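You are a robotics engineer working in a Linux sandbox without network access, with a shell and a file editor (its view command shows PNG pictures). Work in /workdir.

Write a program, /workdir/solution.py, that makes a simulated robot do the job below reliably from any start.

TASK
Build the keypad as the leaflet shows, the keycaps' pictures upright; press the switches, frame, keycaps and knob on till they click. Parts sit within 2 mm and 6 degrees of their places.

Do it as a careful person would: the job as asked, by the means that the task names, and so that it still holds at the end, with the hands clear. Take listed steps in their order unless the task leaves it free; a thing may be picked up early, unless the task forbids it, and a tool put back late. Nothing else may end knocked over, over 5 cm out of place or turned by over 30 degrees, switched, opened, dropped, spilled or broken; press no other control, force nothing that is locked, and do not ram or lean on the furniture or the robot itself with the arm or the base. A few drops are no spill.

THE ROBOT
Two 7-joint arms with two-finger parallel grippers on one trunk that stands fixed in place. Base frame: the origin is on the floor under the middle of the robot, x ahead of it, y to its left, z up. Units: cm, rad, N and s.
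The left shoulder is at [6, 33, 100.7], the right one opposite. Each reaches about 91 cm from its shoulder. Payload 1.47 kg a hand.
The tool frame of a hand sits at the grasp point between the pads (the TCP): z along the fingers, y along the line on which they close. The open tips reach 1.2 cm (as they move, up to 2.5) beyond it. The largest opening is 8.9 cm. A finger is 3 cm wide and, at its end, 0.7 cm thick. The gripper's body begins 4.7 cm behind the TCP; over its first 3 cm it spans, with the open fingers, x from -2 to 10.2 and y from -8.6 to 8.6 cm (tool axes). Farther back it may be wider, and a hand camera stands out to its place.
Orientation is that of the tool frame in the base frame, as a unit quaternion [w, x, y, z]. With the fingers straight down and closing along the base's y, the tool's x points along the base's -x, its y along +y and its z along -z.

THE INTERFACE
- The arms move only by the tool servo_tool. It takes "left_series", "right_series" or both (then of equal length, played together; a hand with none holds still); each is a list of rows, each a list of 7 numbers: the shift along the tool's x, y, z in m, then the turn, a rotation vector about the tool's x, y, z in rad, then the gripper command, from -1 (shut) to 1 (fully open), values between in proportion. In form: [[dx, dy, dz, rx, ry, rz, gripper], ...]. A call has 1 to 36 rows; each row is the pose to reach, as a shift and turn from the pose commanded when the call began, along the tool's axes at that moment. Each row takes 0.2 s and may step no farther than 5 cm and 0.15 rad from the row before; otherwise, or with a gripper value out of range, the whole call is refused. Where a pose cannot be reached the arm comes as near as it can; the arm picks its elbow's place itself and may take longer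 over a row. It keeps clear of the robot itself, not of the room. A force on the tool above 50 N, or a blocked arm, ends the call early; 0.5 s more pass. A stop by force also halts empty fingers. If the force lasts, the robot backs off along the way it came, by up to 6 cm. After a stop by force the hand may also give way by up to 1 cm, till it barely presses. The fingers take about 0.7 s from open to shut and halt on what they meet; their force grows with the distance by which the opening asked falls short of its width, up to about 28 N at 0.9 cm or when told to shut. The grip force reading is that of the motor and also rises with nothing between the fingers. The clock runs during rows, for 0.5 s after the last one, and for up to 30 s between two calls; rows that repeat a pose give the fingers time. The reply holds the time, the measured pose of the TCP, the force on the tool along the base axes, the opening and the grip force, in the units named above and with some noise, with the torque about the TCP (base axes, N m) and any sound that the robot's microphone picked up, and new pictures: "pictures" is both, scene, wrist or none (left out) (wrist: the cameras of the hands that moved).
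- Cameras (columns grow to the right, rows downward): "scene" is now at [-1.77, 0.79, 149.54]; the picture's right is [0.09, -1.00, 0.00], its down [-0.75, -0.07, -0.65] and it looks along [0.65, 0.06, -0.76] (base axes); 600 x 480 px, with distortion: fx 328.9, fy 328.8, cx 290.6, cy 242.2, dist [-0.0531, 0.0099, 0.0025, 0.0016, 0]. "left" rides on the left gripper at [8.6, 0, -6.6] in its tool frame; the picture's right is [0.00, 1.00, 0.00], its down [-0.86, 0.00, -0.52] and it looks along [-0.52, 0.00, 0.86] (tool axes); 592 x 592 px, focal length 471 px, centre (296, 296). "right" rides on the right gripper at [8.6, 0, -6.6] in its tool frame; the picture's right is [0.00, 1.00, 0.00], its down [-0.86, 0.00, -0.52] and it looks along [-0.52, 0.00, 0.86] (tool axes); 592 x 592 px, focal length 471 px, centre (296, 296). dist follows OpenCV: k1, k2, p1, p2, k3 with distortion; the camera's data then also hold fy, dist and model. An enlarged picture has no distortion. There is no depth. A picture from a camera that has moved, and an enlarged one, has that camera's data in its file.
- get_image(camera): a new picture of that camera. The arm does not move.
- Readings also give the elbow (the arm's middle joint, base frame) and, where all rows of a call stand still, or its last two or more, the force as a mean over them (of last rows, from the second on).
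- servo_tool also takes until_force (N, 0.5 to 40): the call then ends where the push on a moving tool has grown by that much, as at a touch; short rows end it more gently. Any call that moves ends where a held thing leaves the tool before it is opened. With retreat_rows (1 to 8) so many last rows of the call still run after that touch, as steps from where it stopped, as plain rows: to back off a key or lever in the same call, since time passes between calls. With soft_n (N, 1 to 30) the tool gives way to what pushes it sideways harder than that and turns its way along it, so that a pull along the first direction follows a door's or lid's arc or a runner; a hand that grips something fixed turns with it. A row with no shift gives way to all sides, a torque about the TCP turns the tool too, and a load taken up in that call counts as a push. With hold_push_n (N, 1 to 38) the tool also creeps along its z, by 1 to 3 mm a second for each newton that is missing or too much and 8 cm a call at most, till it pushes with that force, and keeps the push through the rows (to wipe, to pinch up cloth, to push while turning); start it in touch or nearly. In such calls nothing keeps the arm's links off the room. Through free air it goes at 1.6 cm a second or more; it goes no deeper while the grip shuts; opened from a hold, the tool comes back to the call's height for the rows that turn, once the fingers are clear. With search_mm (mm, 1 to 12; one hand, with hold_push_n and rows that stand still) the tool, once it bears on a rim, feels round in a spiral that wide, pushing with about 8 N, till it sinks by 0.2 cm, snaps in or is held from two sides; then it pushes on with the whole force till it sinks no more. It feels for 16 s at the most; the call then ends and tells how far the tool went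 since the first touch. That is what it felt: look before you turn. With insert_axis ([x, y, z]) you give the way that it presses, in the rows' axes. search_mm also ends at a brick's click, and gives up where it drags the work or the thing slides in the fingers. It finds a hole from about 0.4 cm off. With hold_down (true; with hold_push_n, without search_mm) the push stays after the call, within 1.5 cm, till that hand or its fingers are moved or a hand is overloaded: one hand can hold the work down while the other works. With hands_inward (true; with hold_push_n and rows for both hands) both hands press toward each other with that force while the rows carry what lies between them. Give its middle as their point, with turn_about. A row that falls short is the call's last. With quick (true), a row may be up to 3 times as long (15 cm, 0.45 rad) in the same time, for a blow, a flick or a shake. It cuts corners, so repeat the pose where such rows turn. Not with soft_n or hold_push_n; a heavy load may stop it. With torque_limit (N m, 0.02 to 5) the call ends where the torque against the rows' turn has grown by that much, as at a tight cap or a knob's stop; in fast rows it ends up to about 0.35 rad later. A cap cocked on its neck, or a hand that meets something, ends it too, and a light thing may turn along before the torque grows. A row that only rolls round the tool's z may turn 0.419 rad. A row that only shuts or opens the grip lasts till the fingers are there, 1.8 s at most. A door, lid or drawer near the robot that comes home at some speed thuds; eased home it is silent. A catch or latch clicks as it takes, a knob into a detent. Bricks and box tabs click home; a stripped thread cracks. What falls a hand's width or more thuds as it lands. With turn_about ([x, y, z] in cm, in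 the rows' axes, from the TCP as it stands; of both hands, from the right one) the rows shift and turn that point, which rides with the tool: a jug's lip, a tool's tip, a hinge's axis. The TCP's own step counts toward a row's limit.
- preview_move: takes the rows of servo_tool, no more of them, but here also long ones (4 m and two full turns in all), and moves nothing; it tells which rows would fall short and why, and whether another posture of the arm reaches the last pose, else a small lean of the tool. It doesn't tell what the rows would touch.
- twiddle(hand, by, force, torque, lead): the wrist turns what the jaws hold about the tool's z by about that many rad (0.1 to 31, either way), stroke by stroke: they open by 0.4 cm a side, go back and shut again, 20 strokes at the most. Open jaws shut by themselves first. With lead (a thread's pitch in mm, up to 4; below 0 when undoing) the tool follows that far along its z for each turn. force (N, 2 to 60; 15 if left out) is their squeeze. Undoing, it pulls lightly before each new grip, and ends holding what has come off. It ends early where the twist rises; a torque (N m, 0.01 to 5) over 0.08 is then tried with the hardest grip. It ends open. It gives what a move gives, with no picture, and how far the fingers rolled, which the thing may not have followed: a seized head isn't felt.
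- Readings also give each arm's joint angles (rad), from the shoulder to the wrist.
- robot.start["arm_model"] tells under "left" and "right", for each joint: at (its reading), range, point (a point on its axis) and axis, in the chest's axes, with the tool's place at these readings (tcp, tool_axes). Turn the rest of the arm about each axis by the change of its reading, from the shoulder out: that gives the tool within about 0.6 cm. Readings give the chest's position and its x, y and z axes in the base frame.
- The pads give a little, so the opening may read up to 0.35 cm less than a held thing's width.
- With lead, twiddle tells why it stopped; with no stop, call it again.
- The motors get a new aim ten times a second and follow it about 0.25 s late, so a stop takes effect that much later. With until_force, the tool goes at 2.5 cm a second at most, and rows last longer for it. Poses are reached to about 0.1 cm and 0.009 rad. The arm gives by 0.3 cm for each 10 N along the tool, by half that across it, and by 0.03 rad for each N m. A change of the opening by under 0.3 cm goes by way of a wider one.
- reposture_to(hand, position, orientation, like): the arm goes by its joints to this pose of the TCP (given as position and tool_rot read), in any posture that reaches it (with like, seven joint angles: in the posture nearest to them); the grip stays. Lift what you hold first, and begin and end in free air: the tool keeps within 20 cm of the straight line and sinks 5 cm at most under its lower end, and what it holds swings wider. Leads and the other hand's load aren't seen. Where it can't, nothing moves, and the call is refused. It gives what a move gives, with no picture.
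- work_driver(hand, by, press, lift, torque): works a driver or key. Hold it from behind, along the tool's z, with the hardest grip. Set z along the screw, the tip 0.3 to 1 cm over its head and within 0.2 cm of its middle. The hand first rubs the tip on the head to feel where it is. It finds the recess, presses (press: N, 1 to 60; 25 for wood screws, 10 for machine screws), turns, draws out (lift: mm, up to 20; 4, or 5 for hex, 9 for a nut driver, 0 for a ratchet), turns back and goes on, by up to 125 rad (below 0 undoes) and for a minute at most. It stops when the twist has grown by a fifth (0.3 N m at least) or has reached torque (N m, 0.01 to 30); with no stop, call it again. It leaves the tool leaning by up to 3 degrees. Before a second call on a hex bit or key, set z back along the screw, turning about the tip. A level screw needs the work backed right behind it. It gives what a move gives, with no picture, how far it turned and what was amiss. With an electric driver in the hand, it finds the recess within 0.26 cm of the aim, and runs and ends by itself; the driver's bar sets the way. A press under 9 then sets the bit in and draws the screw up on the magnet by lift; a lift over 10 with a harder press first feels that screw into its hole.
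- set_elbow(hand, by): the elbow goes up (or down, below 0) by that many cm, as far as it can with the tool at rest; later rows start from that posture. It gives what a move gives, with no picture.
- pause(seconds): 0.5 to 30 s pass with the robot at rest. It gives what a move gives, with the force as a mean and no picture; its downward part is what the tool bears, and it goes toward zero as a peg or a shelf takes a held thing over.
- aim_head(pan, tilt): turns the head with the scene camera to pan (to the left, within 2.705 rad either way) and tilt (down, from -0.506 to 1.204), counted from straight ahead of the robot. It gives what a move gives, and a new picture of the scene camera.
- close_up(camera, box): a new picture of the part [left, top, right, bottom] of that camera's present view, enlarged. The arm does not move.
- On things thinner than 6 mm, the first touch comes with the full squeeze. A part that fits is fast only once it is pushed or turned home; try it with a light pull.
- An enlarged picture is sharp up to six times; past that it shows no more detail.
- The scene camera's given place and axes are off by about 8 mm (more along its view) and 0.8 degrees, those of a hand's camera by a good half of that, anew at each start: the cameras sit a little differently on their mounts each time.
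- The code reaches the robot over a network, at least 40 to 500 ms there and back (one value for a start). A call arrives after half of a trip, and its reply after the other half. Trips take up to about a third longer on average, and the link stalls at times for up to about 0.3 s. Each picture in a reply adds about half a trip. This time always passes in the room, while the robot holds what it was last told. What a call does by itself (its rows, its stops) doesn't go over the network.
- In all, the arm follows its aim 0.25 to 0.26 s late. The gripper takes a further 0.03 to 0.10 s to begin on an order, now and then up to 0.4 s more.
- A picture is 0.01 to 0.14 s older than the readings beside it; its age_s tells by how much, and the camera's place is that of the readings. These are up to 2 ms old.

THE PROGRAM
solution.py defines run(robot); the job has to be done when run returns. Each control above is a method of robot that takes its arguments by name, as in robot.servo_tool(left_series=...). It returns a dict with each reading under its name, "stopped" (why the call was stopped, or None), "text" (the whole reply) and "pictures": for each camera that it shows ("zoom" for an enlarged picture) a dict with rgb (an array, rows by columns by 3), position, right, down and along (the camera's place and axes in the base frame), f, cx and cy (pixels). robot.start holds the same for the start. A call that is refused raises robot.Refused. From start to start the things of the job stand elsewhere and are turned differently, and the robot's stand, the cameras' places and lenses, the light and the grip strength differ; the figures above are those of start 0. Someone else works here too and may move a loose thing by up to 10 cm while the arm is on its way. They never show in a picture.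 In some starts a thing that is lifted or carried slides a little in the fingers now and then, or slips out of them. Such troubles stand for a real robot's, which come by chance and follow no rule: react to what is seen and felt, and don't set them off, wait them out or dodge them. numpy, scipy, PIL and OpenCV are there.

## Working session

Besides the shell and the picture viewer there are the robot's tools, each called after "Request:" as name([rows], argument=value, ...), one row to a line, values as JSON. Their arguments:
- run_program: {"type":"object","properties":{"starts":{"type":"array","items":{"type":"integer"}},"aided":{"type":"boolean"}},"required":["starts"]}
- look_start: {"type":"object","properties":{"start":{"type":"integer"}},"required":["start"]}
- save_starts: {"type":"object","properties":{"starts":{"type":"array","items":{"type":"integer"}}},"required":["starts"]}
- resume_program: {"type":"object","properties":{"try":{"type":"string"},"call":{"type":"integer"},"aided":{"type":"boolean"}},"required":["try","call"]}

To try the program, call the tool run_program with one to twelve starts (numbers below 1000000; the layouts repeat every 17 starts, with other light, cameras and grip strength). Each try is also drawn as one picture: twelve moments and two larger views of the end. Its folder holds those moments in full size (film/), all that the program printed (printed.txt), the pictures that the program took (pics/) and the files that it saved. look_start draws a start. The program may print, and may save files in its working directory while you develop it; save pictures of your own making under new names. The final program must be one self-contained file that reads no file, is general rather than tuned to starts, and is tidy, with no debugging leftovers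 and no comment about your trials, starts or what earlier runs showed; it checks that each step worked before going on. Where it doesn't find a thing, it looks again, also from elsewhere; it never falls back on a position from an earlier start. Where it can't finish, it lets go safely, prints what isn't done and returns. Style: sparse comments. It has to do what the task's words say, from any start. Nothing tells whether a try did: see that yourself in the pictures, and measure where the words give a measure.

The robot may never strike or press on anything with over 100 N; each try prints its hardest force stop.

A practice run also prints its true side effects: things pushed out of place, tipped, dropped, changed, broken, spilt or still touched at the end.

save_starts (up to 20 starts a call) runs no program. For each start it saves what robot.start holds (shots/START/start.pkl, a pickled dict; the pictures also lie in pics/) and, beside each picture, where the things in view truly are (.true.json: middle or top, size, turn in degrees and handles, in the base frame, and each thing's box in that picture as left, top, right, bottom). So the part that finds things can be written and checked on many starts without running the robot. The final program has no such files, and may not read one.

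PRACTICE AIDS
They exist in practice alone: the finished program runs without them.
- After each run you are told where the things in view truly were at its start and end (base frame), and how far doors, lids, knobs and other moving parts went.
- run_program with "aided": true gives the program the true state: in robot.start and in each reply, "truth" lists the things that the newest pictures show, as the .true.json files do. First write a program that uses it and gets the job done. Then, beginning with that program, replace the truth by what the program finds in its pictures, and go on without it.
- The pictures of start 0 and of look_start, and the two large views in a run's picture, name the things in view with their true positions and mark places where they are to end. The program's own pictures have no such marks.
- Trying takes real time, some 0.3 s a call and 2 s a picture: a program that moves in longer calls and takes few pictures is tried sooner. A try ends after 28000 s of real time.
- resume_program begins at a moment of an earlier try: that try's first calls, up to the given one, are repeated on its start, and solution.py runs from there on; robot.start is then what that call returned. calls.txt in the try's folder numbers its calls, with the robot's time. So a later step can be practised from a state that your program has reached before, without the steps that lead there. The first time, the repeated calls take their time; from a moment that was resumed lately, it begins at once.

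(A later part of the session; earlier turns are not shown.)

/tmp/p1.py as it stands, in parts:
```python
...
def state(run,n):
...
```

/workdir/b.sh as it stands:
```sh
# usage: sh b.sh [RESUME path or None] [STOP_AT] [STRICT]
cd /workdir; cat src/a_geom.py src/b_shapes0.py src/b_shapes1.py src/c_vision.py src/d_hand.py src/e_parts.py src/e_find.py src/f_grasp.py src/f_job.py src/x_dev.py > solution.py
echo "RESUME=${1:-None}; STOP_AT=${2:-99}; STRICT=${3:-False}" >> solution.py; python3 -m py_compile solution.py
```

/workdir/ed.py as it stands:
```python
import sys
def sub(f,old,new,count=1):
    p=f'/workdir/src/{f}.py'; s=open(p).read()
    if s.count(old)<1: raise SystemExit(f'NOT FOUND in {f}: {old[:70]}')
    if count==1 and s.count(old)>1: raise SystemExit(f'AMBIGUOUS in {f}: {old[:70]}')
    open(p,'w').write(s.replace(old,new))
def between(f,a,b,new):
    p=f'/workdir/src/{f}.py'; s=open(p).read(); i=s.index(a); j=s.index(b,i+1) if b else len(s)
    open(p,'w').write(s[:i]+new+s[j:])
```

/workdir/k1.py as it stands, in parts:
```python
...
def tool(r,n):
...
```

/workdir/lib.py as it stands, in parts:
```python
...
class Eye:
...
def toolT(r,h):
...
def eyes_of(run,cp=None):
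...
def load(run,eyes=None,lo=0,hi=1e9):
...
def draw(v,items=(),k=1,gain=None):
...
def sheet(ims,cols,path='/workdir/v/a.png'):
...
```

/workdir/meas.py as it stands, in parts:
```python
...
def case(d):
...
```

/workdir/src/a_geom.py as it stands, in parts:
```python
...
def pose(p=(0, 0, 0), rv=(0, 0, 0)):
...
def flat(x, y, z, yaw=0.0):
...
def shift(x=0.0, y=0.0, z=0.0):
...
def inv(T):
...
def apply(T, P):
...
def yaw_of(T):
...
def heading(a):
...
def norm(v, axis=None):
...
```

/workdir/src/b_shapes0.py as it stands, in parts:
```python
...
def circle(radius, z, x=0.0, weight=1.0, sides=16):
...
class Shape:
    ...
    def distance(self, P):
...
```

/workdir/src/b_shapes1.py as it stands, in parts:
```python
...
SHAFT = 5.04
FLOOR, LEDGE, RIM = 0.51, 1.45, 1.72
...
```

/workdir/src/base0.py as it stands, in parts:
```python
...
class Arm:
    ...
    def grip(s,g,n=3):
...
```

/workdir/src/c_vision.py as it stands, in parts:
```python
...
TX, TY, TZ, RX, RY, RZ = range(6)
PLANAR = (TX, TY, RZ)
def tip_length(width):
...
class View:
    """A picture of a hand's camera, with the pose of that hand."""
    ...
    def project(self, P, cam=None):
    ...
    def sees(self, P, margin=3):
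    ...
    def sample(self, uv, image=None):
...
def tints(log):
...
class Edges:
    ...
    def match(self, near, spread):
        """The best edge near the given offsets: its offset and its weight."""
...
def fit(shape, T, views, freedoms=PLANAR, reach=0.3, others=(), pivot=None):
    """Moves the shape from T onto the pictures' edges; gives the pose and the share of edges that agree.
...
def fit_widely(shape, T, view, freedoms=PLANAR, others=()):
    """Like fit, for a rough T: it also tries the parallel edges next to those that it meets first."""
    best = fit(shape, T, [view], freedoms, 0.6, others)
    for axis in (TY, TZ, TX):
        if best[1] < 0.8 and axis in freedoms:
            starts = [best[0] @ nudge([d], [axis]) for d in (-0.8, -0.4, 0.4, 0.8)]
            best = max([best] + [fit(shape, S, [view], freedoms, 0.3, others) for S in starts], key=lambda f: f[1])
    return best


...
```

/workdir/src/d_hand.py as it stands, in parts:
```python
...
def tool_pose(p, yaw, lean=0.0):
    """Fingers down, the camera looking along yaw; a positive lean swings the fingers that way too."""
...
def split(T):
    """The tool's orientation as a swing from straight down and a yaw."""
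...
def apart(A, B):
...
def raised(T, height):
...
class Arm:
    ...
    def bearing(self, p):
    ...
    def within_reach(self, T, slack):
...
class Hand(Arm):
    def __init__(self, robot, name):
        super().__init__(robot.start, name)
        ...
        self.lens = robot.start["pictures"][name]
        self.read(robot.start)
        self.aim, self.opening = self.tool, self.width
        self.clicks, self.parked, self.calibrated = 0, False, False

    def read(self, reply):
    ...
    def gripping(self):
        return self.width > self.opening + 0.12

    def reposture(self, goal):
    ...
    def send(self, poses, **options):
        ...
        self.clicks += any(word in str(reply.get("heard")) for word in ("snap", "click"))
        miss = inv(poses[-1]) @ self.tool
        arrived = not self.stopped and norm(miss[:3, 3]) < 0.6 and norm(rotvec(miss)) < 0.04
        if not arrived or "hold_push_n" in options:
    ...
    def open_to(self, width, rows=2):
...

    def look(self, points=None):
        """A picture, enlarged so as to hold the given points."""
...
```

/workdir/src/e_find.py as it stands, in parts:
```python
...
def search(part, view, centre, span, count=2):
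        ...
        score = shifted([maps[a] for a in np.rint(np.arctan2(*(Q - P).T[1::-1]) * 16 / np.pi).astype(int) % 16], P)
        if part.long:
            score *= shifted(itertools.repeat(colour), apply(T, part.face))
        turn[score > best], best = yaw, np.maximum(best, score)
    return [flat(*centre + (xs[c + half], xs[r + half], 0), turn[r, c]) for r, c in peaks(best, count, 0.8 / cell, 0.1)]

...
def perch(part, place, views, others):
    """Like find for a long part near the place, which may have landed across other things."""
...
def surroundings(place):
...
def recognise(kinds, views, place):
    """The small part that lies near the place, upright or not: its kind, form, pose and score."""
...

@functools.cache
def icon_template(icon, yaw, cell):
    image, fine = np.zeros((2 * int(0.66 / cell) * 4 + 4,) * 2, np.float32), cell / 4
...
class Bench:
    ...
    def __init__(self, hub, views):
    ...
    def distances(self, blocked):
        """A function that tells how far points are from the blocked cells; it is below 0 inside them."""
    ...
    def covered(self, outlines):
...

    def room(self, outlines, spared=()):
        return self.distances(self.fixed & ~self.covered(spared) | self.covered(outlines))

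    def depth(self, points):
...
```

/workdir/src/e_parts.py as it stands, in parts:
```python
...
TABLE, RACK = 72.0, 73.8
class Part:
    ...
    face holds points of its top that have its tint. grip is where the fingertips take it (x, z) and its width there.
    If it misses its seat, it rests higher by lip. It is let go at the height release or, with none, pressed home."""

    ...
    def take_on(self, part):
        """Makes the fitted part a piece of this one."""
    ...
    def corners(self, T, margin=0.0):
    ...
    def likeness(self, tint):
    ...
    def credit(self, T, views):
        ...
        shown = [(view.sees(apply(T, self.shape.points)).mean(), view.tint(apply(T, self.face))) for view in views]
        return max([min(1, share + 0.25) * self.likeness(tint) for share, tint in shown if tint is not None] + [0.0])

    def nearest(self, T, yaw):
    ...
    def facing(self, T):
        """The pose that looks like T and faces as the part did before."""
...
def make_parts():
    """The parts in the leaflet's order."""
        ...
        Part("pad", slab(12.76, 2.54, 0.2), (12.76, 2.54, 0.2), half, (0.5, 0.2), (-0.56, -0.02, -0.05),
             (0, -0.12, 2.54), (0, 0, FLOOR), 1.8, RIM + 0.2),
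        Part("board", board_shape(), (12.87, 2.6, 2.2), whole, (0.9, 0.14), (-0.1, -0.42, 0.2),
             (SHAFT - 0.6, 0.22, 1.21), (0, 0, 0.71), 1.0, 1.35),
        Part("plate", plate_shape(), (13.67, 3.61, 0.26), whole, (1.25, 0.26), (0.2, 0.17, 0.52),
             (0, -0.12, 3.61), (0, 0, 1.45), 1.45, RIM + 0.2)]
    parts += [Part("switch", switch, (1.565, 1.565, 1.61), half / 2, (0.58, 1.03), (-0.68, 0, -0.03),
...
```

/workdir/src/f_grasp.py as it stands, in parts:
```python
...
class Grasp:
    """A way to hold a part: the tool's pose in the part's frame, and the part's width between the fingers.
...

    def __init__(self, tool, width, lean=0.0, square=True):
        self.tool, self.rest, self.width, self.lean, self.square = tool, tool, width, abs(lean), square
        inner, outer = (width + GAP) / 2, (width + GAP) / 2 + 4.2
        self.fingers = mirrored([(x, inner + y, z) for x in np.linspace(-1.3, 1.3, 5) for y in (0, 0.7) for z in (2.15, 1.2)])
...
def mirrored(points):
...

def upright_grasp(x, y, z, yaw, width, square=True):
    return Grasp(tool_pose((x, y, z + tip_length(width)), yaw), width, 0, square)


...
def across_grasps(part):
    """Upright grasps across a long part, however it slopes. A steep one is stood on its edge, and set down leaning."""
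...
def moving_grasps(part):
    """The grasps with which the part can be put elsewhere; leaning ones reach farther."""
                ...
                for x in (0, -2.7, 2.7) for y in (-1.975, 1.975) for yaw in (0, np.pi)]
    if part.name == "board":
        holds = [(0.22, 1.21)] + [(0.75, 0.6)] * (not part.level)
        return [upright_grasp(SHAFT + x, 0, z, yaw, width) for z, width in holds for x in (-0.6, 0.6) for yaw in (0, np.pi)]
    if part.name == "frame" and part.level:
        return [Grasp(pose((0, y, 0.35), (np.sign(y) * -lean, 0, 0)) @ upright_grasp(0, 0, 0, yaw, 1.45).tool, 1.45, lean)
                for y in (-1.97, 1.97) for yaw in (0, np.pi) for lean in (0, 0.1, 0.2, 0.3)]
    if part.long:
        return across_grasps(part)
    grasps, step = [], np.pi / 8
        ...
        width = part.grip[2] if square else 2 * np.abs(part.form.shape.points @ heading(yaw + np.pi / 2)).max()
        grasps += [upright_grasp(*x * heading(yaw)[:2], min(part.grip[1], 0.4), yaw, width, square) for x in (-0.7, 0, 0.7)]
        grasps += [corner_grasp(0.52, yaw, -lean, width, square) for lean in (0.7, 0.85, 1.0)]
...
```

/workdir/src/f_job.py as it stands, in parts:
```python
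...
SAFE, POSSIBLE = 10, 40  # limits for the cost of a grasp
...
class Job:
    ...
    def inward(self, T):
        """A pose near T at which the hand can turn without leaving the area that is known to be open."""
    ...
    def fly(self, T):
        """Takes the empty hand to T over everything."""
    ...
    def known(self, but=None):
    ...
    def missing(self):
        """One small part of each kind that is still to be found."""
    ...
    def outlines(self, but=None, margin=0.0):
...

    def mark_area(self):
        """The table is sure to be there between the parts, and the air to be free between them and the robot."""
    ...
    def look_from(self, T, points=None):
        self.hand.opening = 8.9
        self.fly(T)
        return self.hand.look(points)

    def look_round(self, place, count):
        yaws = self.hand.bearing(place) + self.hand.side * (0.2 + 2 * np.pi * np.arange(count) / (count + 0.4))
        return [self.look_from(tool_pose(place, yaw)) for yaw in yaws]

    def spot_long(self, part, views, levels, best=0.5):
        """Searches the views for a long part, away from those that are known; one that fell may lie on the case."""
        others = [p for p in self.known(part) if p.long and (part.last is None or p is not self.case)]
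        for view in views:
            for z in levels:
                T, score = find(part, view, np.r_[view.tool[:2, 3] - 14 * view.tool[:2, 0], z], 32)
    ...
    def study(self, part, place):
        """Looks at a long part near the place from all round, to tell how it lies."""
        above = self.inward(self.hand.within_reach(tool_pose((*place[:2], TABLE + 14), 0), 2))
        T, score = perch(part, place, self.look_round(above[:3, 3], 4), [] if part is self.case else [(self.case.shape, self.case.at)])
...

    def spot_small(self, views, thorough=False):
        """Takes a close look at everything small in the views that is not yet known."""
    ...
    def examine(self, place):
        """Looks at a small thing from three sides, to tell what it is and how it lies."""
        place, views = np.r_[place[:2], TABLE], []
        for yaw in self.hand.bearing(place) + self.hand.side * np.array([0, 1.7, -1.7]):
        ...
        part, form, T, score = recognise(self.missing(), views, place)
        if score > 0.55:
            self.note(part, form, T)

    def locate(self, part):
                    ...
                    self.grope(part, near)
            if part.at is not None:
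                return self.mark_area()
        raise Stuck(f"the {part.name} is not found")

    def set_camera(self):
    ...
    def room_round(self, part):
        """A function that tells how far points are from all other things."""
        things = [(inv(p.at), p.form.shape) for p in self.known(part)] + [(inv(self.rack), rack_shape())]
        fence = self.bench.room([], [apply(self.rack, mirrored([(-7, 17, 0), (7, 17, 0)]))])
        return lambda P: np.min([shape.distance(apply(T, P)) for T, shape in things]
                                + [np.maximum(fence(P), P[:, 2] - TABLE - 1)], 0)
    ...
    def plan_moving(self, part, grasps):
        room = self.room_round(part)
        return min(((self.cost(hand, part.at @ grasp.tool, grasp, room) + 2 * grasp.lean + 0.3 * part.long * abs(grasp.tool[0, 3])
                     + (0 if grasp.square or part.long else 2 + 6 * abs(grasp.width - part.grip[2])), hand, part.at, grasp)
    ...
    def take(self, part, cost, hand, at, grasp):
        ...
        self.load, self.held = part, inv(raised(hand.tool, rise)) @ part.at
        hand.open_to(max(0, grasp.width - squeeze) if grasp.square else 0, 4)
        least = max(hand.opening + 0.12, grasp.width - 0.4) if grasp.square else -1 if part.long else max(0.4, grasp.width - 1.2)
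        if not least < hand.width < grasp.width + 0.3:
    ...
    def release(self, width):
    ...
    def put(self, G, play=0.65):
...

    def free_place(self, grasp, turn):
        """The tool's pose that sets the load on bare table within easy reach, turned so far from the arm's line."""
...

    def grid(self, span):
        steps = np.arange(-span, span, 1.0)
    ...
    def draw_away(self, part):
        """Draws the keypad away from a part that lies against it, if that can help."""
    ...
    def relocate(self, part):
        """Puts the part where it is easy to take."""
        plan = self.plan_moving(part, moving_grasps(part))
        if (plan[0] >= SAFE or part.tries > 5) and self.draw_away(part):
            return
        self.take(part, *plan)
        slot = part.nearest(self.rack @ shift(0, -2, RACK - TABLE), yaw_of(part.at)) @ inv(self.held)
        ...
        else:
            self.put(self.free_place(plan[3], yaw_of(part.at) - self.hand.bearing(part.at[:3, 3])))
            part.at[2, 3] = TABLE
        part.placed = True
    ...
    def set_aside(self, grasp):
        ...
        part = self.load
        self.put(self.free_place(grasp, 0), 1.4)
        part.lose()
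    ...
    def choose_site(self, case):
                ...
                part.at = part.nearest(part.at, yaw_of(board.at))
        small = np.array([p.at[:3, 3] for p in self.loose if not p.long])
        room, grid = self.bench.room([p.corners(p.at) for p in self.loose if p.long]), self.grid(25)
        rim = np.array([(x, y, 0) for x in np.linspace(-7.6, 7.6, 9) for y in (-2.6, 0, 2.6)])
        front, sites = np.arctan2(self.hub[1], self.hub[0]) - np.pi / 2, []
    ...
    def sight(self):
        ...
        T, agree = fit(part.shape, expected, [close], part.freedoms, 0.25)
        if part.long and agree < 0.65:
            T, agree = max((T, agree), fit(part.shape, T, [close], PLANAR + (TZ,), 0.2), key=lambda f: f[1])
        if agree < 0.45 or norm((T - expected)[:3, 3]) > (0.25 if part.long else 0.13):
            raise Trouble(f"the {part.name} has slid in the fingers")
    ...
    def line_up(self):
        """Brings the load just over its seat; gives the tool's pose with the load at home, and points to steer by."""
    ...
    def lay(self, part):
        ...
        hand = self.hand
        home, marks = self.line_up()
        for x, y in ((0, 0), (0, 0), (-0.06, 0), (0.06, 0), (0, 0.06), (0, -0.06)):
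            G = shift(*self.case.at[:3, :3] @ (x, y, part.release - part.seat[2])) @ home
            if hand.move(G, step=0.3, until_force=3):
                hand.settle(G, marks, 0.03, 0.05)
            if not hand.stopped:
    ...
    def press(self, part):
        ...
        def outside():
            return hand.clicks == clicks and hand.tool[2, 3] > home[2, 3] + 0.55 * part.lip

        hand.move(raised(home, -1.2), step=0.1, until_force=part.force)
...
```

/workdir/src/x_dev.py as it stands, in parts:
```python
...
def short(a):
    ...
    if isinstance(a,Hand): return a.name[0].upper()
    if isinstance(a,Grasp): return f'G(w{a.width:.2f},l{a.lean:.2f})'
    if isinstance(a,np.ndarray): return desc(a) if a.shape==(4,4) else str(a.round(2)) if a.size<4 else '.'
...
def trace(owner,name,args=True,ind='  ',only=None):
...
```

```bash
cd /workdir; export OMP_NUM_THREADS=1; cp -r src /tmp/src_0130; cat > /tmp/e1.py <<'E'
import sys; sys.path.insert(0,'/workdir')
from ed import *
# vision
sub('c_vision','''    best = fit(shape, T, [view], freedoms, 0.6, others)
''','''    best = max((fit(shape, T, [view], freedoms, reach, others) for reach in (0.2, 0.6)), key=lambda f: f[1])
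''')
# hand
sub('d_hand','''        self.aim, self.opening = self.tool, self.width
''','''        self.aim, self.opening, self.least = self.tool, self.width, np.inf
''')
sub('d_hand','''        return self.width > self.opening + 0.12
''','''        return self.width > self.least
''')
sub('d_hand','''        miss = inv(poses[-1]) @ self.tool
''','''        if "left the tool" in str(self.stopped):
            self.least = np.inf
        miss = inv(poses[-1]) @ self.tool
''')
sub('d_hand','''    def look(self, points=None):''','''    def grip(self, width):
        self.open_to(width, 4)
        self.least = self.opening + np.clip((self.width - self.opening) / 2, 0.12, 0.3)

    def look(self, points=None):''')
# parts
sub('e_parts','''It is let go at the height release or, with none, pressed home."""''','''It is pressed home, or let go with the fingertips at the height release."""''')
sub('e_parts','(0, 0, FLOOR), 1.8, RIM + 0.2)','(0, 0, FLOOR), 1.8, RIM + 0.1)')
sub('e_parts','(0, 0, 0.71), 1.0, 1.35)','(0, 0, 0.71), 1.0, 1.57)')
sub('e_parts','(0, 0, 1.45), 1.45, RIM + 0.2)','(0, 0, 1.45), 1.45, RIM + 0.1)')
sub('e_parts','''        return max([min(1, share + 0.25) * self.likeness(tint) for share, tint in shown if tint is not None] + [0.0])
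''','''        glare = self.tint[0] + 0.3 if self.long and self.period > 4 else np.inf
        return max([min(1, share + 0.25) * max(self.likeness(tint), 0.8 * (tint[0] > glare))
                    for share, tint in shown if tint is not None] + [0.0])
''')
# bench
sub('e_find','''    def room(self, outlines, spared=()):
        return self.distances(self.fixed & ~self.covered(spared) | self.covered(outlines))
''','''    def room(self, outlines=()):
        return self.distances(self.fixed | self.covered(outlines))
''')
# grasps
sub('f_grasp','''    def __init__(self, tool, width, lean=0.0, square=True):
        self.tool, self.rest, self.width, self.lean, self.square = tool, tool, width, abs(lean), square
''','''    def __init__(self, tool, width, risk=0.0, square=True):
        self.tool, self.rest, self.width, self.risk, self.square = tool, tool, width, abs(risk), square
''')
sub('f_grasp','''def upright_grasp(x, y, z, yaw, width, square=True):
    return Grasp(tool_pose((x, y, z + tip_length(width)), yaw), width, 0, square)
''','''def upright_grasp(x, y, z, yaw, width, risk=0.0, square=True):
    return Grasp(tool_pose((x, y, z + tip_length(width)), yaw), width, risk, square)
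''')
between('f_grasp','''    if part.name == "board":
        holds''','''    if part.long:
        return across_grasps''','''    if part.name == "board":
        return [upright_grasp(SHAFT + x, 0, z, yaw, width, risk)
                for z, width, risk in ((0.22, 1.21, 0), (0.75, 0.6, 2 * part.level)) for x in (-0.6, 0.6) for yaw in (0, np.pi)]
    if part.name == "frame":
        xs, leans = ([0], np.arange(4) / 10) if part.level else ([0, -3, 3], np.arange(-3, 4) / 10)
        return [Grasp(pose((x, y, 0.35), (np.sign(y) * -lean, 0, 0)) @ upright_grasp(0, 0, 0, yaw, 1.45).tool, 1.45, lean)
                for x, y, yaw, lean in itertools.product(xs, (-1.97, 1.97), (0, np.pi), leans)] + across_grasps(part) * (not part.level)
''')
sub('f_grasp','min(part.grip[1], 0.4), yaw, width, square)','min(part.grip[1], 0.4), yaw, width, 0, square)')
sub('x_dev','l{a.lean:.2f}','l{a.risk:.2f}')
# job
sub('f_job','2 * grasp.lean','2 * grasp.risk')
sub('f_job','''        self.hand.opening = 8.9
        self.fly(T)
        return self.hand.look(points)
''','''        self.hand.opening = 8.9
        self.fly(min((T @ flat(0, 0, 0, turn) for turn in (0, 0.1, -0.1, 0.2, -0.2, 0.35, -0.35)), key=self.hand.wound_up))
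        return self.hand.look(points)

    def look_at(self, place, turns, back, height, points=None):
        """Views of a place from several sides, as far as the hand gets round it."""
        views = []
        for yaw in self.hand.bearing(place) + self.hand.side * np.array(turns):
            T = self.inward(tool_pose((*(place - back * heading(yaw))[:2], TABLE + height), yaw))
            dx, dy, _ = place - T[:3, 3]
            views.append(self.look_from(tool_pose(T[:3, 3], np.arctan2(dy, dx)), points))
        return views
''')
between('f_job','''        above = self.inward(self.hand.within_reach(tool_pose((*place[:2], TABLE + 14)''','''    def spot_small''','''        views = self.look_at(place, (0.2, 1.7, 3.1, 4.6), 5, 14)
        T, score = perch(part, place, views, [] if part is self.case else [(self.case.shape, self.case.at)])
        part.at = None if score < 0.5 else part.facing(T)

    def follow_rack(self, part):
        """Where a part has moved and still lies on the rack, the rack has moved with all that is on it."""
        if self.rack is not None and part.racked and abs(part.last[2, 3] - RACK) < 0.01 and apart(part.at, part.last) > 2:
            motion = part.at @ inv(part.last)
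            self.rack = motion @ self.rack
            for other in self.known(part):
                if other.racked:
                    other.at = motion @ other.at

''')
between('f_job','''        place, views = np.r_[place[:2], TABLE], []''','''        if score > 0.55:
            self.note''','''        place = np.r_[place[:2], TABLE]
        part, form, T, score = recognise(self.missing(), self.look_at(place, (0, 1.7, -1.7), 3, 9, surroundings(place)), place)
''')
sub('f_job','''            if part.at is not None:
                return self.mark_area()
''','''            if part.at is not None:
                self.follow_rack(part)
                return self.mark_area()
''')
sub('f_job','''        fence = self.bench.room([], [apply(self.rack, mirrored([(-7, 17, 0), (7, 17, 0)]))])
''','''        fence = self.bench.room()
''')
sub('f_job','''    def mark_area(self):''','''    def rack_outline(self, margin=0.0):
        return apply(self.rack, mirrored([(side * (5.5 + margin), 15.5 + margin, 0) for side in (-1, 1)]))

    def mark_area(self):''')
sub('f_job','''        small = np.array([p.at[:3, 3] for p in self.loose if not p.long])
        room, grid = self.bench.room([p.corners(p.at) for p in self.loose if p.long]), self.grid(25)
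''','''        self.bench.fixed &= ~self.bench.covered([self.rack_outline(1.5)])
        small = np.array([p.at[:3, 3] for p in self.loose if not p.long])
        room, grid = self.bench.room([p.corners(p.at) for p in self.loose if p.long] + [self.rack_outline()]), self.grid(25)
''')
sub('f_job','''        hand.open_to(max(0, grasp.width - squeeze) if grasp.square else 0, 4)
''','''        hand.grip(max(0, grasp.width - squeeze) if grasp.square else 0)
''')
between('f_job','''    def free_place(self, grasp, turn):''','''    def grid(self''','''    def free_place(self, grasp, turns):
        """The tool's pose that sets the load on bare table within easy reach, at one of these turns from the arm's line."""
        hand, part, grid, places = self.hand, self.load, self.grid(36), []
        room = self.bench.room(self.outlines(part) + [self.case.corners(self.site), self.rack_outline()])
        dx, dy, _ = (grid - hand.shoulder).T
        far, spans = np.hypot(dx, dy), np.arange(20, 100.0)
        axis = np.linspace(-0.5, 0.5, 9)[:, None] * (part.size[0] - part.size[1])
        for turn in turns:
            yaws, ahead = np.arctan2(dy, dx) + turn, flat(*hand.shoulder[:2], TABLE, turn) @ grasp.rest
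            P = grid[:, None] + axis * np.c_[np.cos(yaws), np.sin(yaws), 0 * yaws][:, None]
            slack, outward = np.interp(far, spans, [hand.slack(shift(d) @ ahead) for d in spans]), max(0, ahead[0, 2])
            clear = room(P).min(1) - part.size[1] / 2
            cost = (0.04 * norm(grid - part.at[:3, 3], 1) + 2 * np.maximum(0, 3.3 - clear) + 8 * np.maximum(0, 2.1 - clear)
                    + 2 * np.maximum(0, 1 - self.on_table(P).min(1)) + 3 * np.maximum(0, 3 - slack) + 0.3 * abs(turn - turns[0])
                    + np.maximum(0, far - 63 - 5 * outward) + np.maximum(0, 46 + 19 * outward - far))
            places += [(cost[k], flat(*grid[k], yaws[k]) @ grasp.rest) for k in cost.argsort()[:80]]
        room = self.room_round(part)
        G = min(sorted(places, key=lambda p: p[0])[:120], key=lambda p: p[0] + self.cost(hand, p[1], grasp, room))[1]
        self.tried.append(G)
        lowest = min(apply(G @ self.held, part.form.shape.points)[:, 2].min(), apply(G, grasp.corners)[:, 2].min() - 0.4)
        return raised(G, TABLE - lowest)

''')
sub('f_job','''        """Puts the part where it is easy to take."""
        plan = self.plan_moving(part, moving_grasps(part))
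        if (plan[0] >= SAFE or part.tries > 5) and self.draw_away(part):
            return
''','''        """Puts the part where it is easy to take, or else a small one that is in the way."""
        plan = self.plan_moving(part, moving_grasps(part))
        if (plan[0] >= SAFE or part.tries > 5) and self.draw_away(part):
            return
        if plan[0] >= SAFE:
            fingers = apply(part.at @ plan[3].tool, plan[3].fingers)
            near = [p for p in self.known(part) if not p.long and norm((fingers - p.at[:3, 3])[:, :2], 1).min() < 1.8]
            options = [(p, self.plan_moving(p, moving_grasps(p))) for p in near]
            part, plan = next((option for option in options if option[1][0] < SAFE), (part, plan))
''')
sub('f_job','''            self.put(self.free_place(plan[3], yaw_of(part.at) - self.hand.bearing(part.at[:3, 3])))
''','''            turns = np.array([0, 0.4, -0.4, 0.8, -0.8, 1.2, -1.2, 1.6, -1.6] if part.long else [0])
            self.put(self.free_place(plan[3], turns + yaw_of(part.at) - self.hand.bearing(part.at[:3, 3])))
''')
sub('f_job','self.put(self.free_place(grasp, 0), 1.4)','self.put(self.free_place(grasp, [0]), 1.4)')
sub('f_job','''        if part.long and agree < 0.65:
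            T, agree = max((T, agree), fit(part.shape, T, [close], PLANAR + (TZ,), 0.2), key=lambda f: f[1])
''','''        if part.long:
            sagging = fit(part.shape, T, [close], (TZ, RY, TX, TY, RZ), 0.2)[0]
            T, agree = max((T, agree - 0.05), fit(part.shape, sagging, [close], PLANAR, 0.05), key=lambda f: f[1])
''')
sub('f_job','''        home, marks = self.line_up()
        for x, y in ((0, 0), (0, 0), (-0.06, 0), (0.06, 0), (0, 0.06), (0, -0.06)):
            G = shift(*self.case.at[:3, :3] @ (x, y, part.release - part.seat[2])) @ home
''','''        home, marks = self.line_up()
        height = TABLE + part.release + tip_length(part.grip[2]) - home[2, 3]
        for x, y in ((0, 0), (0, 0), (-0.06, 0), (0.06, 0), (0, 0.06), (0, -0.06)):
            G = shift(*self.case.at[:3, :3] @ (x, y, height)) @ home
''')
sub('f_job','''            return hand.clicks == clicks and hand.tool[2, 3] > home[2, 3] + 0.55 * part.lip
''','''            miss = (hand.tool - home)[:3, 3]
            return hand.clicks == clicks and (miss[2] > 0.55 * part.lip or norm(miss[:2]) > 0.55)
''')
E
python3 /tmp/e1.py && sh b.sh && echo ok
```

```text
ok
```

```bash
cd /workdir; export OMP_NUM_THREADS=1; cat > /tmp/g1.py <<'E'
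exec(open('/tmp/p1.py').read().split('def case_')[0])
import re
cases=[]
for f in sorted(glob.glob('/workdir/runs/02[5789]_*/trace.txt')):
    run=f.split('/')[-2]; L=[l for l in open(f) if l.startswith('== cp')]
    todo=[(int(a.split()[2]),int(b.split()[2]) if b else 99999,a.split()[-1]) for a,b in zip(L,L[1:]+[None]) if a.split()[5] in('g','locate') and not re.match('pad|board|plate|frame|case',a.split()[-1])]
    if not todo or run.startswith('028'): continue
    V=load(run)
    for lo,hi,name in todo:
        try: cp,st,parts=state(run,lo+1)
        except Exception as e: continue
        vs=[v for k,v in V.items() if lo<k<=hi and abs(v.f-471)<2][:5]
        if not vs or parts[0].at is None: continue
        seen={}
        for v in vs:
            for t in v.truth or []:
                c=apply(inv(parts[0].at),t['centre'])
                if ('key' in t['name'] and 'case' not in t['name'] or 'knob' in t['name']) and abs(c[0])<8.8 and abs(c[1])<3.8 and (abs(c[1])>0.2 or t['tilt']>4 or c[2]>(2.2 if 'switch' in t['name'] else 3.15)): seen[t['name'],tuple(c.round(0))]=(t['name'],c.round(2),t['tilt'])
        if seen:
            for v in vs: v.log=None
            cases.append((run,lo,name,st,[(cv2.imencode('.jpg',v.rgb,[1,97])[1],v.f,v.centre,v.tool,v.width,v.eye.mount) for v in vs],list(seen.values()))); print(run,lo,name,list(seen.values()),flush=True)
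pickle.dump(cases,open('/tmp/strays.pkl','wb'))
E
python3 /tmp/g1.py | sed 's/array//g; s/  */ /g'
```

```text
029_start1 667 switch [('key switch', ([ 4.5 , -1.45, 2.5 ]), 90)]
029_start11 611 switch [('key switch', ([-1.73, 0.14, 2.5 ]), 0)]
029_start11 753 switch [('key switch', ([ 1.16, -1.18, 2.6 ]), 1)]
029_start11 1133 camera [('keycap', ([-2.35, -1.56, 3.2 ]), 105)]
029_start11 1169 camera [('keycap', ([-1.73, -0.77, 3.1 ]), 148)]
029_start11 1212 camera [('key switch', ([-1.32, 0.36, 2. ]), 0), ('keycap', ([-5.2 , 0.35, 3. ]), 0), ('key switch', ([-3.26, 0.36, 2. ]), 0), ('keycap', ([-1.8 , -0.46, 3. ]), 143), ('key switch', ([-5.18, 0.45, 2. ]), 0), ('key switch', ([0.6 , 0.26, 2. ]), 0)]
029_start11 1249 camera [('key switch', ([-1.36, 0.29, 2. ]), 0), ('keycap', ([-5.2 , 0.38, 3. ]), 0), ('key switch', ([-3.28, 0.34, 2. ]), 1), ('keycap', ([-1.79, -0.44, 3. ]), 142), ('key switch', ([-5.2 , 0.38, 2. ]), 0), ('key switch', ([2.49, 0.21, 2. ]), 0), ('key switch', ([0.57, 0.25, 2. ]), 0)]
029_start11 1282 camera [('key switch', ([-1.38, 0.39, 2. ]), 0), ('keycap', ([-5.11, 0.44, 3. ]), 0), ('key switch', ([-3.21, 0.36, 2. ]), 0), ('keycap', ([-1.91, -0.44, 3. ]), 142), ('key switch', ([-5.11, 0.44, 2. ]), 0), ('key switch', ([2.44, 0.22, 2. ]), 0), ('key switch', ([0.53, 0.31, 2. ]), 0)]
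029_start11 1313 camera [('keycap', ([-5.21, 0.24, 3. ]), 0), ('key switch', ([-3.3 , 0.21, 2. ]), 0), ('keycap', ([-1.89, -0.66, 3. ]), 145), ('key switch', ([-5.21, 0.24, 2. ]), 0)]
029_start11 1360 camera [('key switch', ([-1.4 , 0.22, 2. ]), 1), ('keycap', ([-5.13, 0.2 , 3. ]), 0), ('key switch', ([-3.21, 0.21, 2. ]), 0), ('keycap', ([-1.99, -0.62, 3. ]), 146), ('key switch', ([-5.13, 0.2 , 2. ]), 0)]
029_start11 1395 camera [('keycap', ([-1.96, -0.67, 3. ]), 142)]
029_start11 1430 camera [('keycap', ([-1.92, -0.64, 3. ]), 142)]
029_start11 1465 camera [('key switch', ([-1.34, 0.34, 2. ]), 0), ('keycap', ([-5.14, 0.43, 3. ]), 0), ('key switch', ([-3.24, 0.38, 2. ]), 0), ('keycap', ([-2. , -0.42, 3. ]), 142), ('key switch', ([-5.14, 0.43, 2. ]), 0), ('key switch', ([2.47, 0.24, 2. ]), 0), ('key switch', ([0.56, 0.29, 2. ]), 0)]
029_start11 1500 camera [('keycap', ([-1.93, -0.78, 3. ]), 144)]
029_start11 1536 camera [('keycap', ([-2.04, -0.76, 3. ]), 145)]
029_start11 1573 camera [('keycap', ([-1.94, -0.69, 3. ]), 145)]
029_start11 1609 camera [('keycap', ([-2.04, -0.71, 3. ]), 144)]
029_start11 1646 camera [('keycap', ([-2. , -0.45, 3.2 ]), 142)]
029_start12 456 switch [('key switch', ([-3.02, 1.2 , 2.5 ]), 1)]
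029_start12 1087 camera [('keycap', ([-0.75, 2.12, 2.9 ]), 0)]
029_start12 1408 knob [('volume knob', ([ 4.48, -0.18, 3.4 ]), 40)]
```

```bash
cd /workdir; export OMP_NUM_THREADS=1; cat > /tmp/e2.py <<'E'
import sys; sys.path.insert(0,'/workdir')
from ed import *
sub('e_find','''@functools.cache
def icon_template''','''def patch_scores(part, views, spots, lookalikes):
    """How much of the part's colour all the views show at each spot; within the lookalikes' corners it counts little."""
    scores = []
    for view in views:
        match, known = part.likeness(tints(view.log - view.grey)), np.zeros(view.log.shape[:2], np.uint8)
        for corners in lookalikes:
            cv2.fillConvexPoly(known, cv2.convexHull(np.rint(view.project(corners)[0]).astype(np.int32)), 1)
        uv, depth = view.project(spots)
        match = cv2.GaussianBlur(np.float32(match * (1 - 0.6 * known)), (0, 0), 0.4 * view.f / np.median(depth))
        scores.append(np.where(view.sees(spots), view.sample(uv, match), 0.4))
    return (np.mean(scores, 0) + np.min(scores, 0)) / 2


@functools.cache
def icon_template''')
E
python3 /tmp/e2.py; cat > /tmp/g2.py <<'E'
exec(open('/workdir/lib.py').read())
ims=[]
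for run,lo,name,st,vs,seen in pickle.load(open('/tmp/strays.pkl','rb')):
    if run=='029_start11' and lo>1212: continue
    parts=make_parts(); case=parts[0]; case.at=st['parts'][0][0]
    for i in st['built']: case.take_on(parts[i])
    part=[p for p in parts if p.name==name][0]; views=[]
    for jpg,f,c,tool,w,m in vs:
        e=Eye(); e.mount=m; views.append(View({'rgb':cv2.imdecode(jpg,1),'f':f,'cx':c[0]+.5,'cy':c[1]+.5},tool,w,e))
    case.at=fit(case.shape,case.at,views,reach=0.5)[0]
    t0=time.time()
    spots=np.mgrid[-9:9:0.15,-4:4:0.15,0.6:4.6:0.15].reshape(3,-1).T
    d=case.shape.distance(spots); spots=spots[(d>0.45)&(d<1.15)]
    look=[p.corners(case.at@shift(*p.seat),0.1) for p in [parts[i] for i in st['built']] if part.likeness(p.tint)>0.3 and p.name not in('pad',)]
    s=patch_scores(part,views,apply(case.at,spots),look); k=s.argmax(); far=norm(spots-spots[k],1)>1.3
    tr=[x for x in seen if x[2]>0 or x[1][2]>2.3 and ('switch' in x[0] or abs(x[1][1])>1)]
    print(run,lo,name,len(spots),spots[k].round(2),round(float(s[k]),2),'second',spots[far][s[far].argmax()].round(1),round(float(s[far].max()),2),'| truth',[(x[1],x[2]) for x in tr][-1:],f'{time.time()-t0:.1f}s')
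    v=views[1]; uv=v.project(apply(case.at,spots[k:k+1]))[0][0]; im=draw(v,k=3); cv2.circle(im,tuple(np.int32(uv*3)),6,(0,0,255),2)
    ims.append(cv2.getRectSubPix(im,(300,300),tuple(map(float,uv*3))))
sheet(ims,5)
E
python3 /tmp/g2.py | sed 's/array//g; s/  */ /g'
```

```text
Traceback (most recent call last):
  File "/tmp/g2.py", line 3, in <module>
    for run,lo,name,st,vs,seen in pickle.load(open('/tmp/strays.pkl','rb')):
                                              ~~~~^^^^^^^^^^^^^^^^^^^^^^^^
FileNotFoundError: [Errno 2] No such file or directory: '/tmp/strays.pkl'
```

View /workdir/v/a.png

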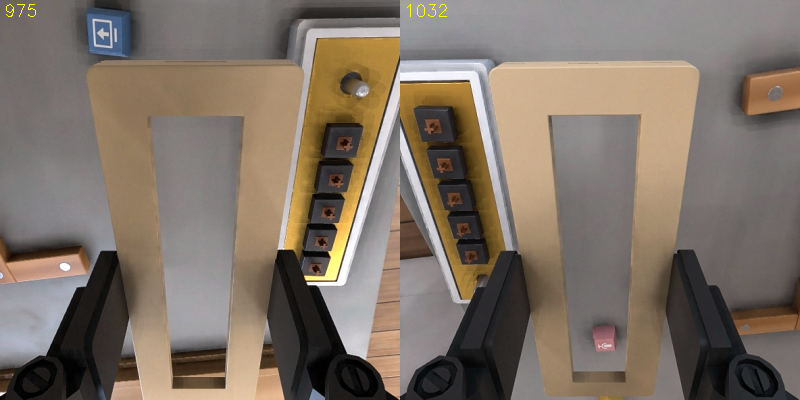

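```bash
cd /workdir; export OMP_NUM_THREADS=1; python3 - <<'E'
s=open('/tmp/g1.py').read()
s=s.replace("    V=load(run)\n","    LOGS=pickle.load(open(f'/workdir/runs/{run}/log.pkl','rb')); E=eyes_of(run)\n")
s=s.replace("vs=[v for k,v in V.items() if lo<k<=hi and abs(v.f-471)<2][:5]","""vs=[]; last=None
        if run=='029_start11' and lo>1212: continue
        for n,(k,kw,r) in enumerate(LOGS,1):
            if 'left_position' in r: last=r
            if lo<n<=hi and k=='get_image' and len(vs)<5:
                h=kw['camera']; p=r['pictures'][h]; v=View({**p,'rgb':cv2.imdecode(p['rgb'],1)},toolT(last,h),last[h+'_grip_width'],E[h]); v.truth=r.get('truth'); vs.append(v)""")
s=s.replace("; print(run,lo,name,list(seen.values()),flush=True)","")
open('/tmp/g1.py','w').write(s)
E
python3 /tmp/g1.py; python3 /tmp/g2.py | sed 's/array//g; s/  */ /g'
```

```text
Traceback (most recent call last):
  File "/tmp/g2.py", line 15, in <module>
    s=patch_scores(part,views,apply(case.at,spots),look); k=s.argmax(); far=norm(spots-spots[k],1)>1.3
  File "e_find", line 131, in patch_scores
  File "c_vision", line 60, in sample
cv2.error: OpenCV(4.12.0) /io/opencv/modules/imgproc/src/imgwarp.cpp:1713: error: (-215:Assertion failed) dst.cols < SHRT_MAX && dst.rows < SHRT_MAX && src.cols < SHRT_MAX && src.rows < SHRT_MAX in function 'remap'
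```

View /workdir/v/a.png

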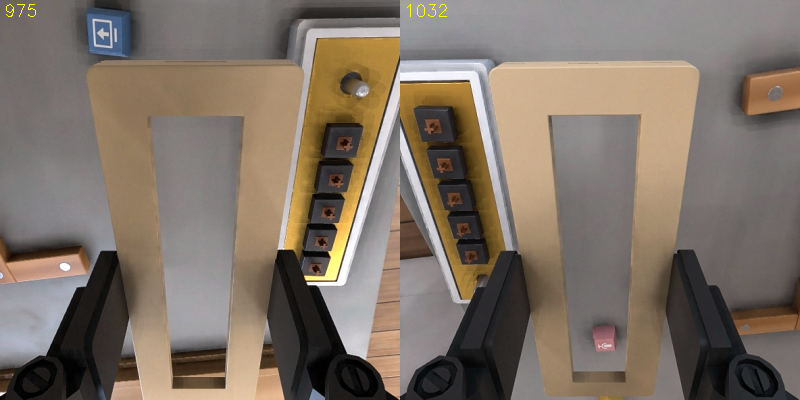

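```bash
cd /workdir; export OMP_NUM_THREADS=1; python3 - <<'E'
from ed import *
sub('e_find','''        scores.append(np.where(view.sees(spots), view.sample(uv, match), 0.4))
''','''        columns, rows = np.clip(np.rint(uv), 0, len(match) - 1).astype(int).T
        scores.append(np.where(view.sees(spots), match[rows, columns], 0.4))
''')
E
python3 /tmp/g2.py | sed 's/array//g; s/  */ /g'
```

```text
029_start1 667 switch 50910 [ 4.35 -1.75 2.85] 0.72 second [6.4 3. 2.4] 0.63 | truth [(([ 4.5 , -1.45, 2.5 ]), 90)] 1.4sTraceback (most recent call last):
  File "/tmp/g2.py", line 18, in <module>
    v=views[1]; uv=v.project(apply(case.at,spots[k:k+1]))[0][0]; im=draw(v,k=3); cv2.circle(im,tuple(np.int32(uv*3)),6,(0,0,255),2)
                                                                    ~~~~^^^^^^^
  File "<string>", line 29, in draw
AttributeError: 'View' object has no attribute 'n'
```

```bash
cd /workdir; export OMP_NUM_THREADS=1; sed -i 's/v=views\[1\];/v=views[1]; v.n=lo;/' /tmp/g2.py; python3 /tmp/g2.py | sed 's/array//g; s/  */ /g'
```

```text
029_start1 667 switch 50910 [ 4.35 -1.75 2.85] 0.72 second [6.4 3. 2.4] 0.63 | truth [(([ 4.5 , -1.45, 2.5 ]), 90)] 1.5s
029_start11 611 switch 48847 [-5.25 3.2 1.5 ] 0.71 second [-3.9 3.2 1.4] 0.71 | truth [(([-1.73, 0.14, 2.5 ]), 0)] 1.3s
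029_start11 753 switch 50910 [-2.85 3.2 2.1 ] 0.81 second [-3. 3.5 0.8] 0.78 | truth [(([ 1.16, -1.18, 2.6 ]), 1)] 0.9s
029_start11 1133 camera 56719 [-2.25 -2.2 3. ] 0.72 second [-2.6 -1.3 3.9] 0.43 | truth [(([-2.35, -1.56, 3.2 ]), 105)] 1.8s
029_start11 1169 camera 56719 [-1.8 -1.3 3.75] 0.42 second [-2.1 -0.6 2.7] 0.33 | truth [(([-1.73, -0.77, 3.1 ]), 148)] 1.7s
029_start11 1212 camera 56719 [-1.8 -1.3 3.6] 0.42 second [-2.1 -0.4 2.7] 0.3 | truth [(([-1.8 , -0.46, 3. ]), 143)] 1.8s
029_start12 456 switch 48847 [4.95 3.35 1.35] 0.86 second [3.6 3.4 1.4] 0.84 | truth [(([-3.02, 1.2 , 2.5 ]), 1)] 0.8s
029_start12 1087 camera 56719 [-0.75 2.6 2.85] 0.77 second [-0.8 3.2 1.6] 0.5 | truth [(([-0.75, 2.12, 2.9 ]), 0)] 2.1s
029_start12 1408 knob 56783 [ 4.5 -0.25 3.75] 0.4 second [ 4.4 -0.4 2.4] 0.39 | truth [(([ 4.48, -0.18, 3.4 ]), 40)] 2.6s
029_start13 677 switch 48847 [-2.55 -0.85 2.85] 0.78 second [-4.6 -3.6 2.4] 0.74 | truth [(([-2.51, -1.09, 2.5 ]), 90)] 0.7s
029_start13 840 switch 50910 [2.1 0.05 2.25] 0.86 second [5.7 3.2 1.4] 0.67 | truth [(([2.04, 0.06, 2. ]), 180)] 0.9s
029_start13 1669 camera 56719 [-4.35 2.45 3.15] 0.83 second [-4. 3.2 2.1] 0.36 | truth [(([-4.39, 2.23, 3.2 ]), 105)] 1.9s
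029_start13 1833 chat 56748 [3.15 2.75 2.85] 0.48 second [4.4 2.3 3.2] 0.37 | truth [(([-5.08, -0.01, 2.1 ]), 6)] 2.0s
029_start13 1893 chat 56748 [3.45 1.85 2.85] 0.33 second [3.9 0. 2.2] 0.31 | truth [(([-5.26, -0.23, 2.1 ]), 6)] 2.0s
029_start13 1938 chat 56748 [3.45 2. 2.85] 0.35 second [3.9 0.2 2.7] 0.31 | truth [(([-5.26, -0.23, 2.1 ]), 6)] 1.9s
029_start13 2125 chat 56748 [3.45 0.8 3. ] 0.29 second [ 3.9 -0.4 2.7] 0.27 | truth [(([ 3.96, -0.08, 2.9 ]), 18)] 2.0s
029_start13 2168 chat 56748 [3.3 0.65 3. ] 0.29 second [ 4.4 -0.6 2.2] 0.26 | truth [(([ 3.95, -0.05, 2.9 ]), 19)] 2.2s
029_start13 2210 chat 56748 [3.3 0.5 3.15] 0.32 second [ 3.9 -0.6 2.6] 0.27 | truth [(([3.86, 0.11, 2.8 ]), 31)] 2.2s
029_start13 2337 knob 56783 [7.35 0.2 2.85] 0.58 second [6.4 0.2 3.9] 0.47 | truth [] 1.9s
029_start14 453 switch 48847 [ 4.65 -3.4 1.2 ] 0.92 second [ 5.8 -3.6 0.6] 0.91 | truth [(([-2.53, -0.46, 2.5 ]), 0)] 0.8s
029_start14 573 switch 50910 [ 5.1 -3.4 1.35] 0.91 second [ 6.1 -3.7 0.6] 0.89 | truth [(([0.88, 0. , 2.1 ]), 90)] 1.1s
029_start16 642 switch 50910 [ 0.15 -3.1 1.2 ] 0.75 second [ 0. -2.8 2.6] 0.74 | truth [(([-0.71, -2.06, 2.6 ]), 0)] 0.9s
029_start16 1005 camera 56719 [-5.55 2.45 3.3 ] 0.81 second [-5.4 3.2 1.9] 0.41 | truth [(([-5.64, 2.02, 3.2 ]), 105)] 1.8s
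029_start16 1644 chat 56748 [ 0.9 -2.35 2.85] 0.5 second [ 0. -1.9 3.8] 0.31 | truth [(([ 0.74, -1.59, 2.9 ]), 0)] 2.3s
029_start16 1785 knob 56783 [ 7.05 -2.2 3.45] 0.81 second [ 5.8 -2.2 2.8] 0.49 | truth [(([ 6.72, -1.93, 3.2 ]), 0)] 2.2s
029_start2 452 switch 48847 [5.25 3.2 1.05] 0.73 second [6.6 3.2 0.9] 0.7 | truth [(([-0.94, 1.41, 2.6 ]), 1)] 0.9s
029_start4 600 switch 48847 [-3.3 0.05 2.4 ] 0.75 second [4.9 3.2 1.2] 0.6 | truth [(([-3.43, -0.04, 2.2 ]), 96)] 0.8s
029_start4 652 switch 48847 [0.3 3.65 2.4 ] 0.87 second [0.4 3.6 1. ] 0.87 | truth [] 0.8s
029_start4 757 switch 49862 [5.7 3.2 1.05] 0.6 second [7. 3.2 1. ] 0.6 | truth [] 1.0s
029_start4 824 switch 50910 [4.65 3.2 1.2 ] 0.61 second [-2.7 3.2 1. ] 0.6 | truth [(([-2.36, 0.01, 3.3 ]), 56)] 1.2s
029_start7 409 switch 48847 [ 7.95 -0.55 1.95] 0.79 second [ 4. -3.2 1.4] 0.76 | truth [(([-1.64, -0.1 , 2.5 ]), 14)] 0.8s
029_start7 800 camera 56719 [-3.15 -1.75 3.3 ] 0.41 second [7.3 3.8 1.6] 0.32 | truth [(([-3.26, -1.11, 3.2 ]), 16)] 1.7s
029_start7 948 chat 56748 [-0.75 -2.65 2.85] 0.55 second [-2.1 -2.5 2.8] 0.42 | truth [(([-1.29, -2.23, 2.9 ]), 0)] 1.7s
```

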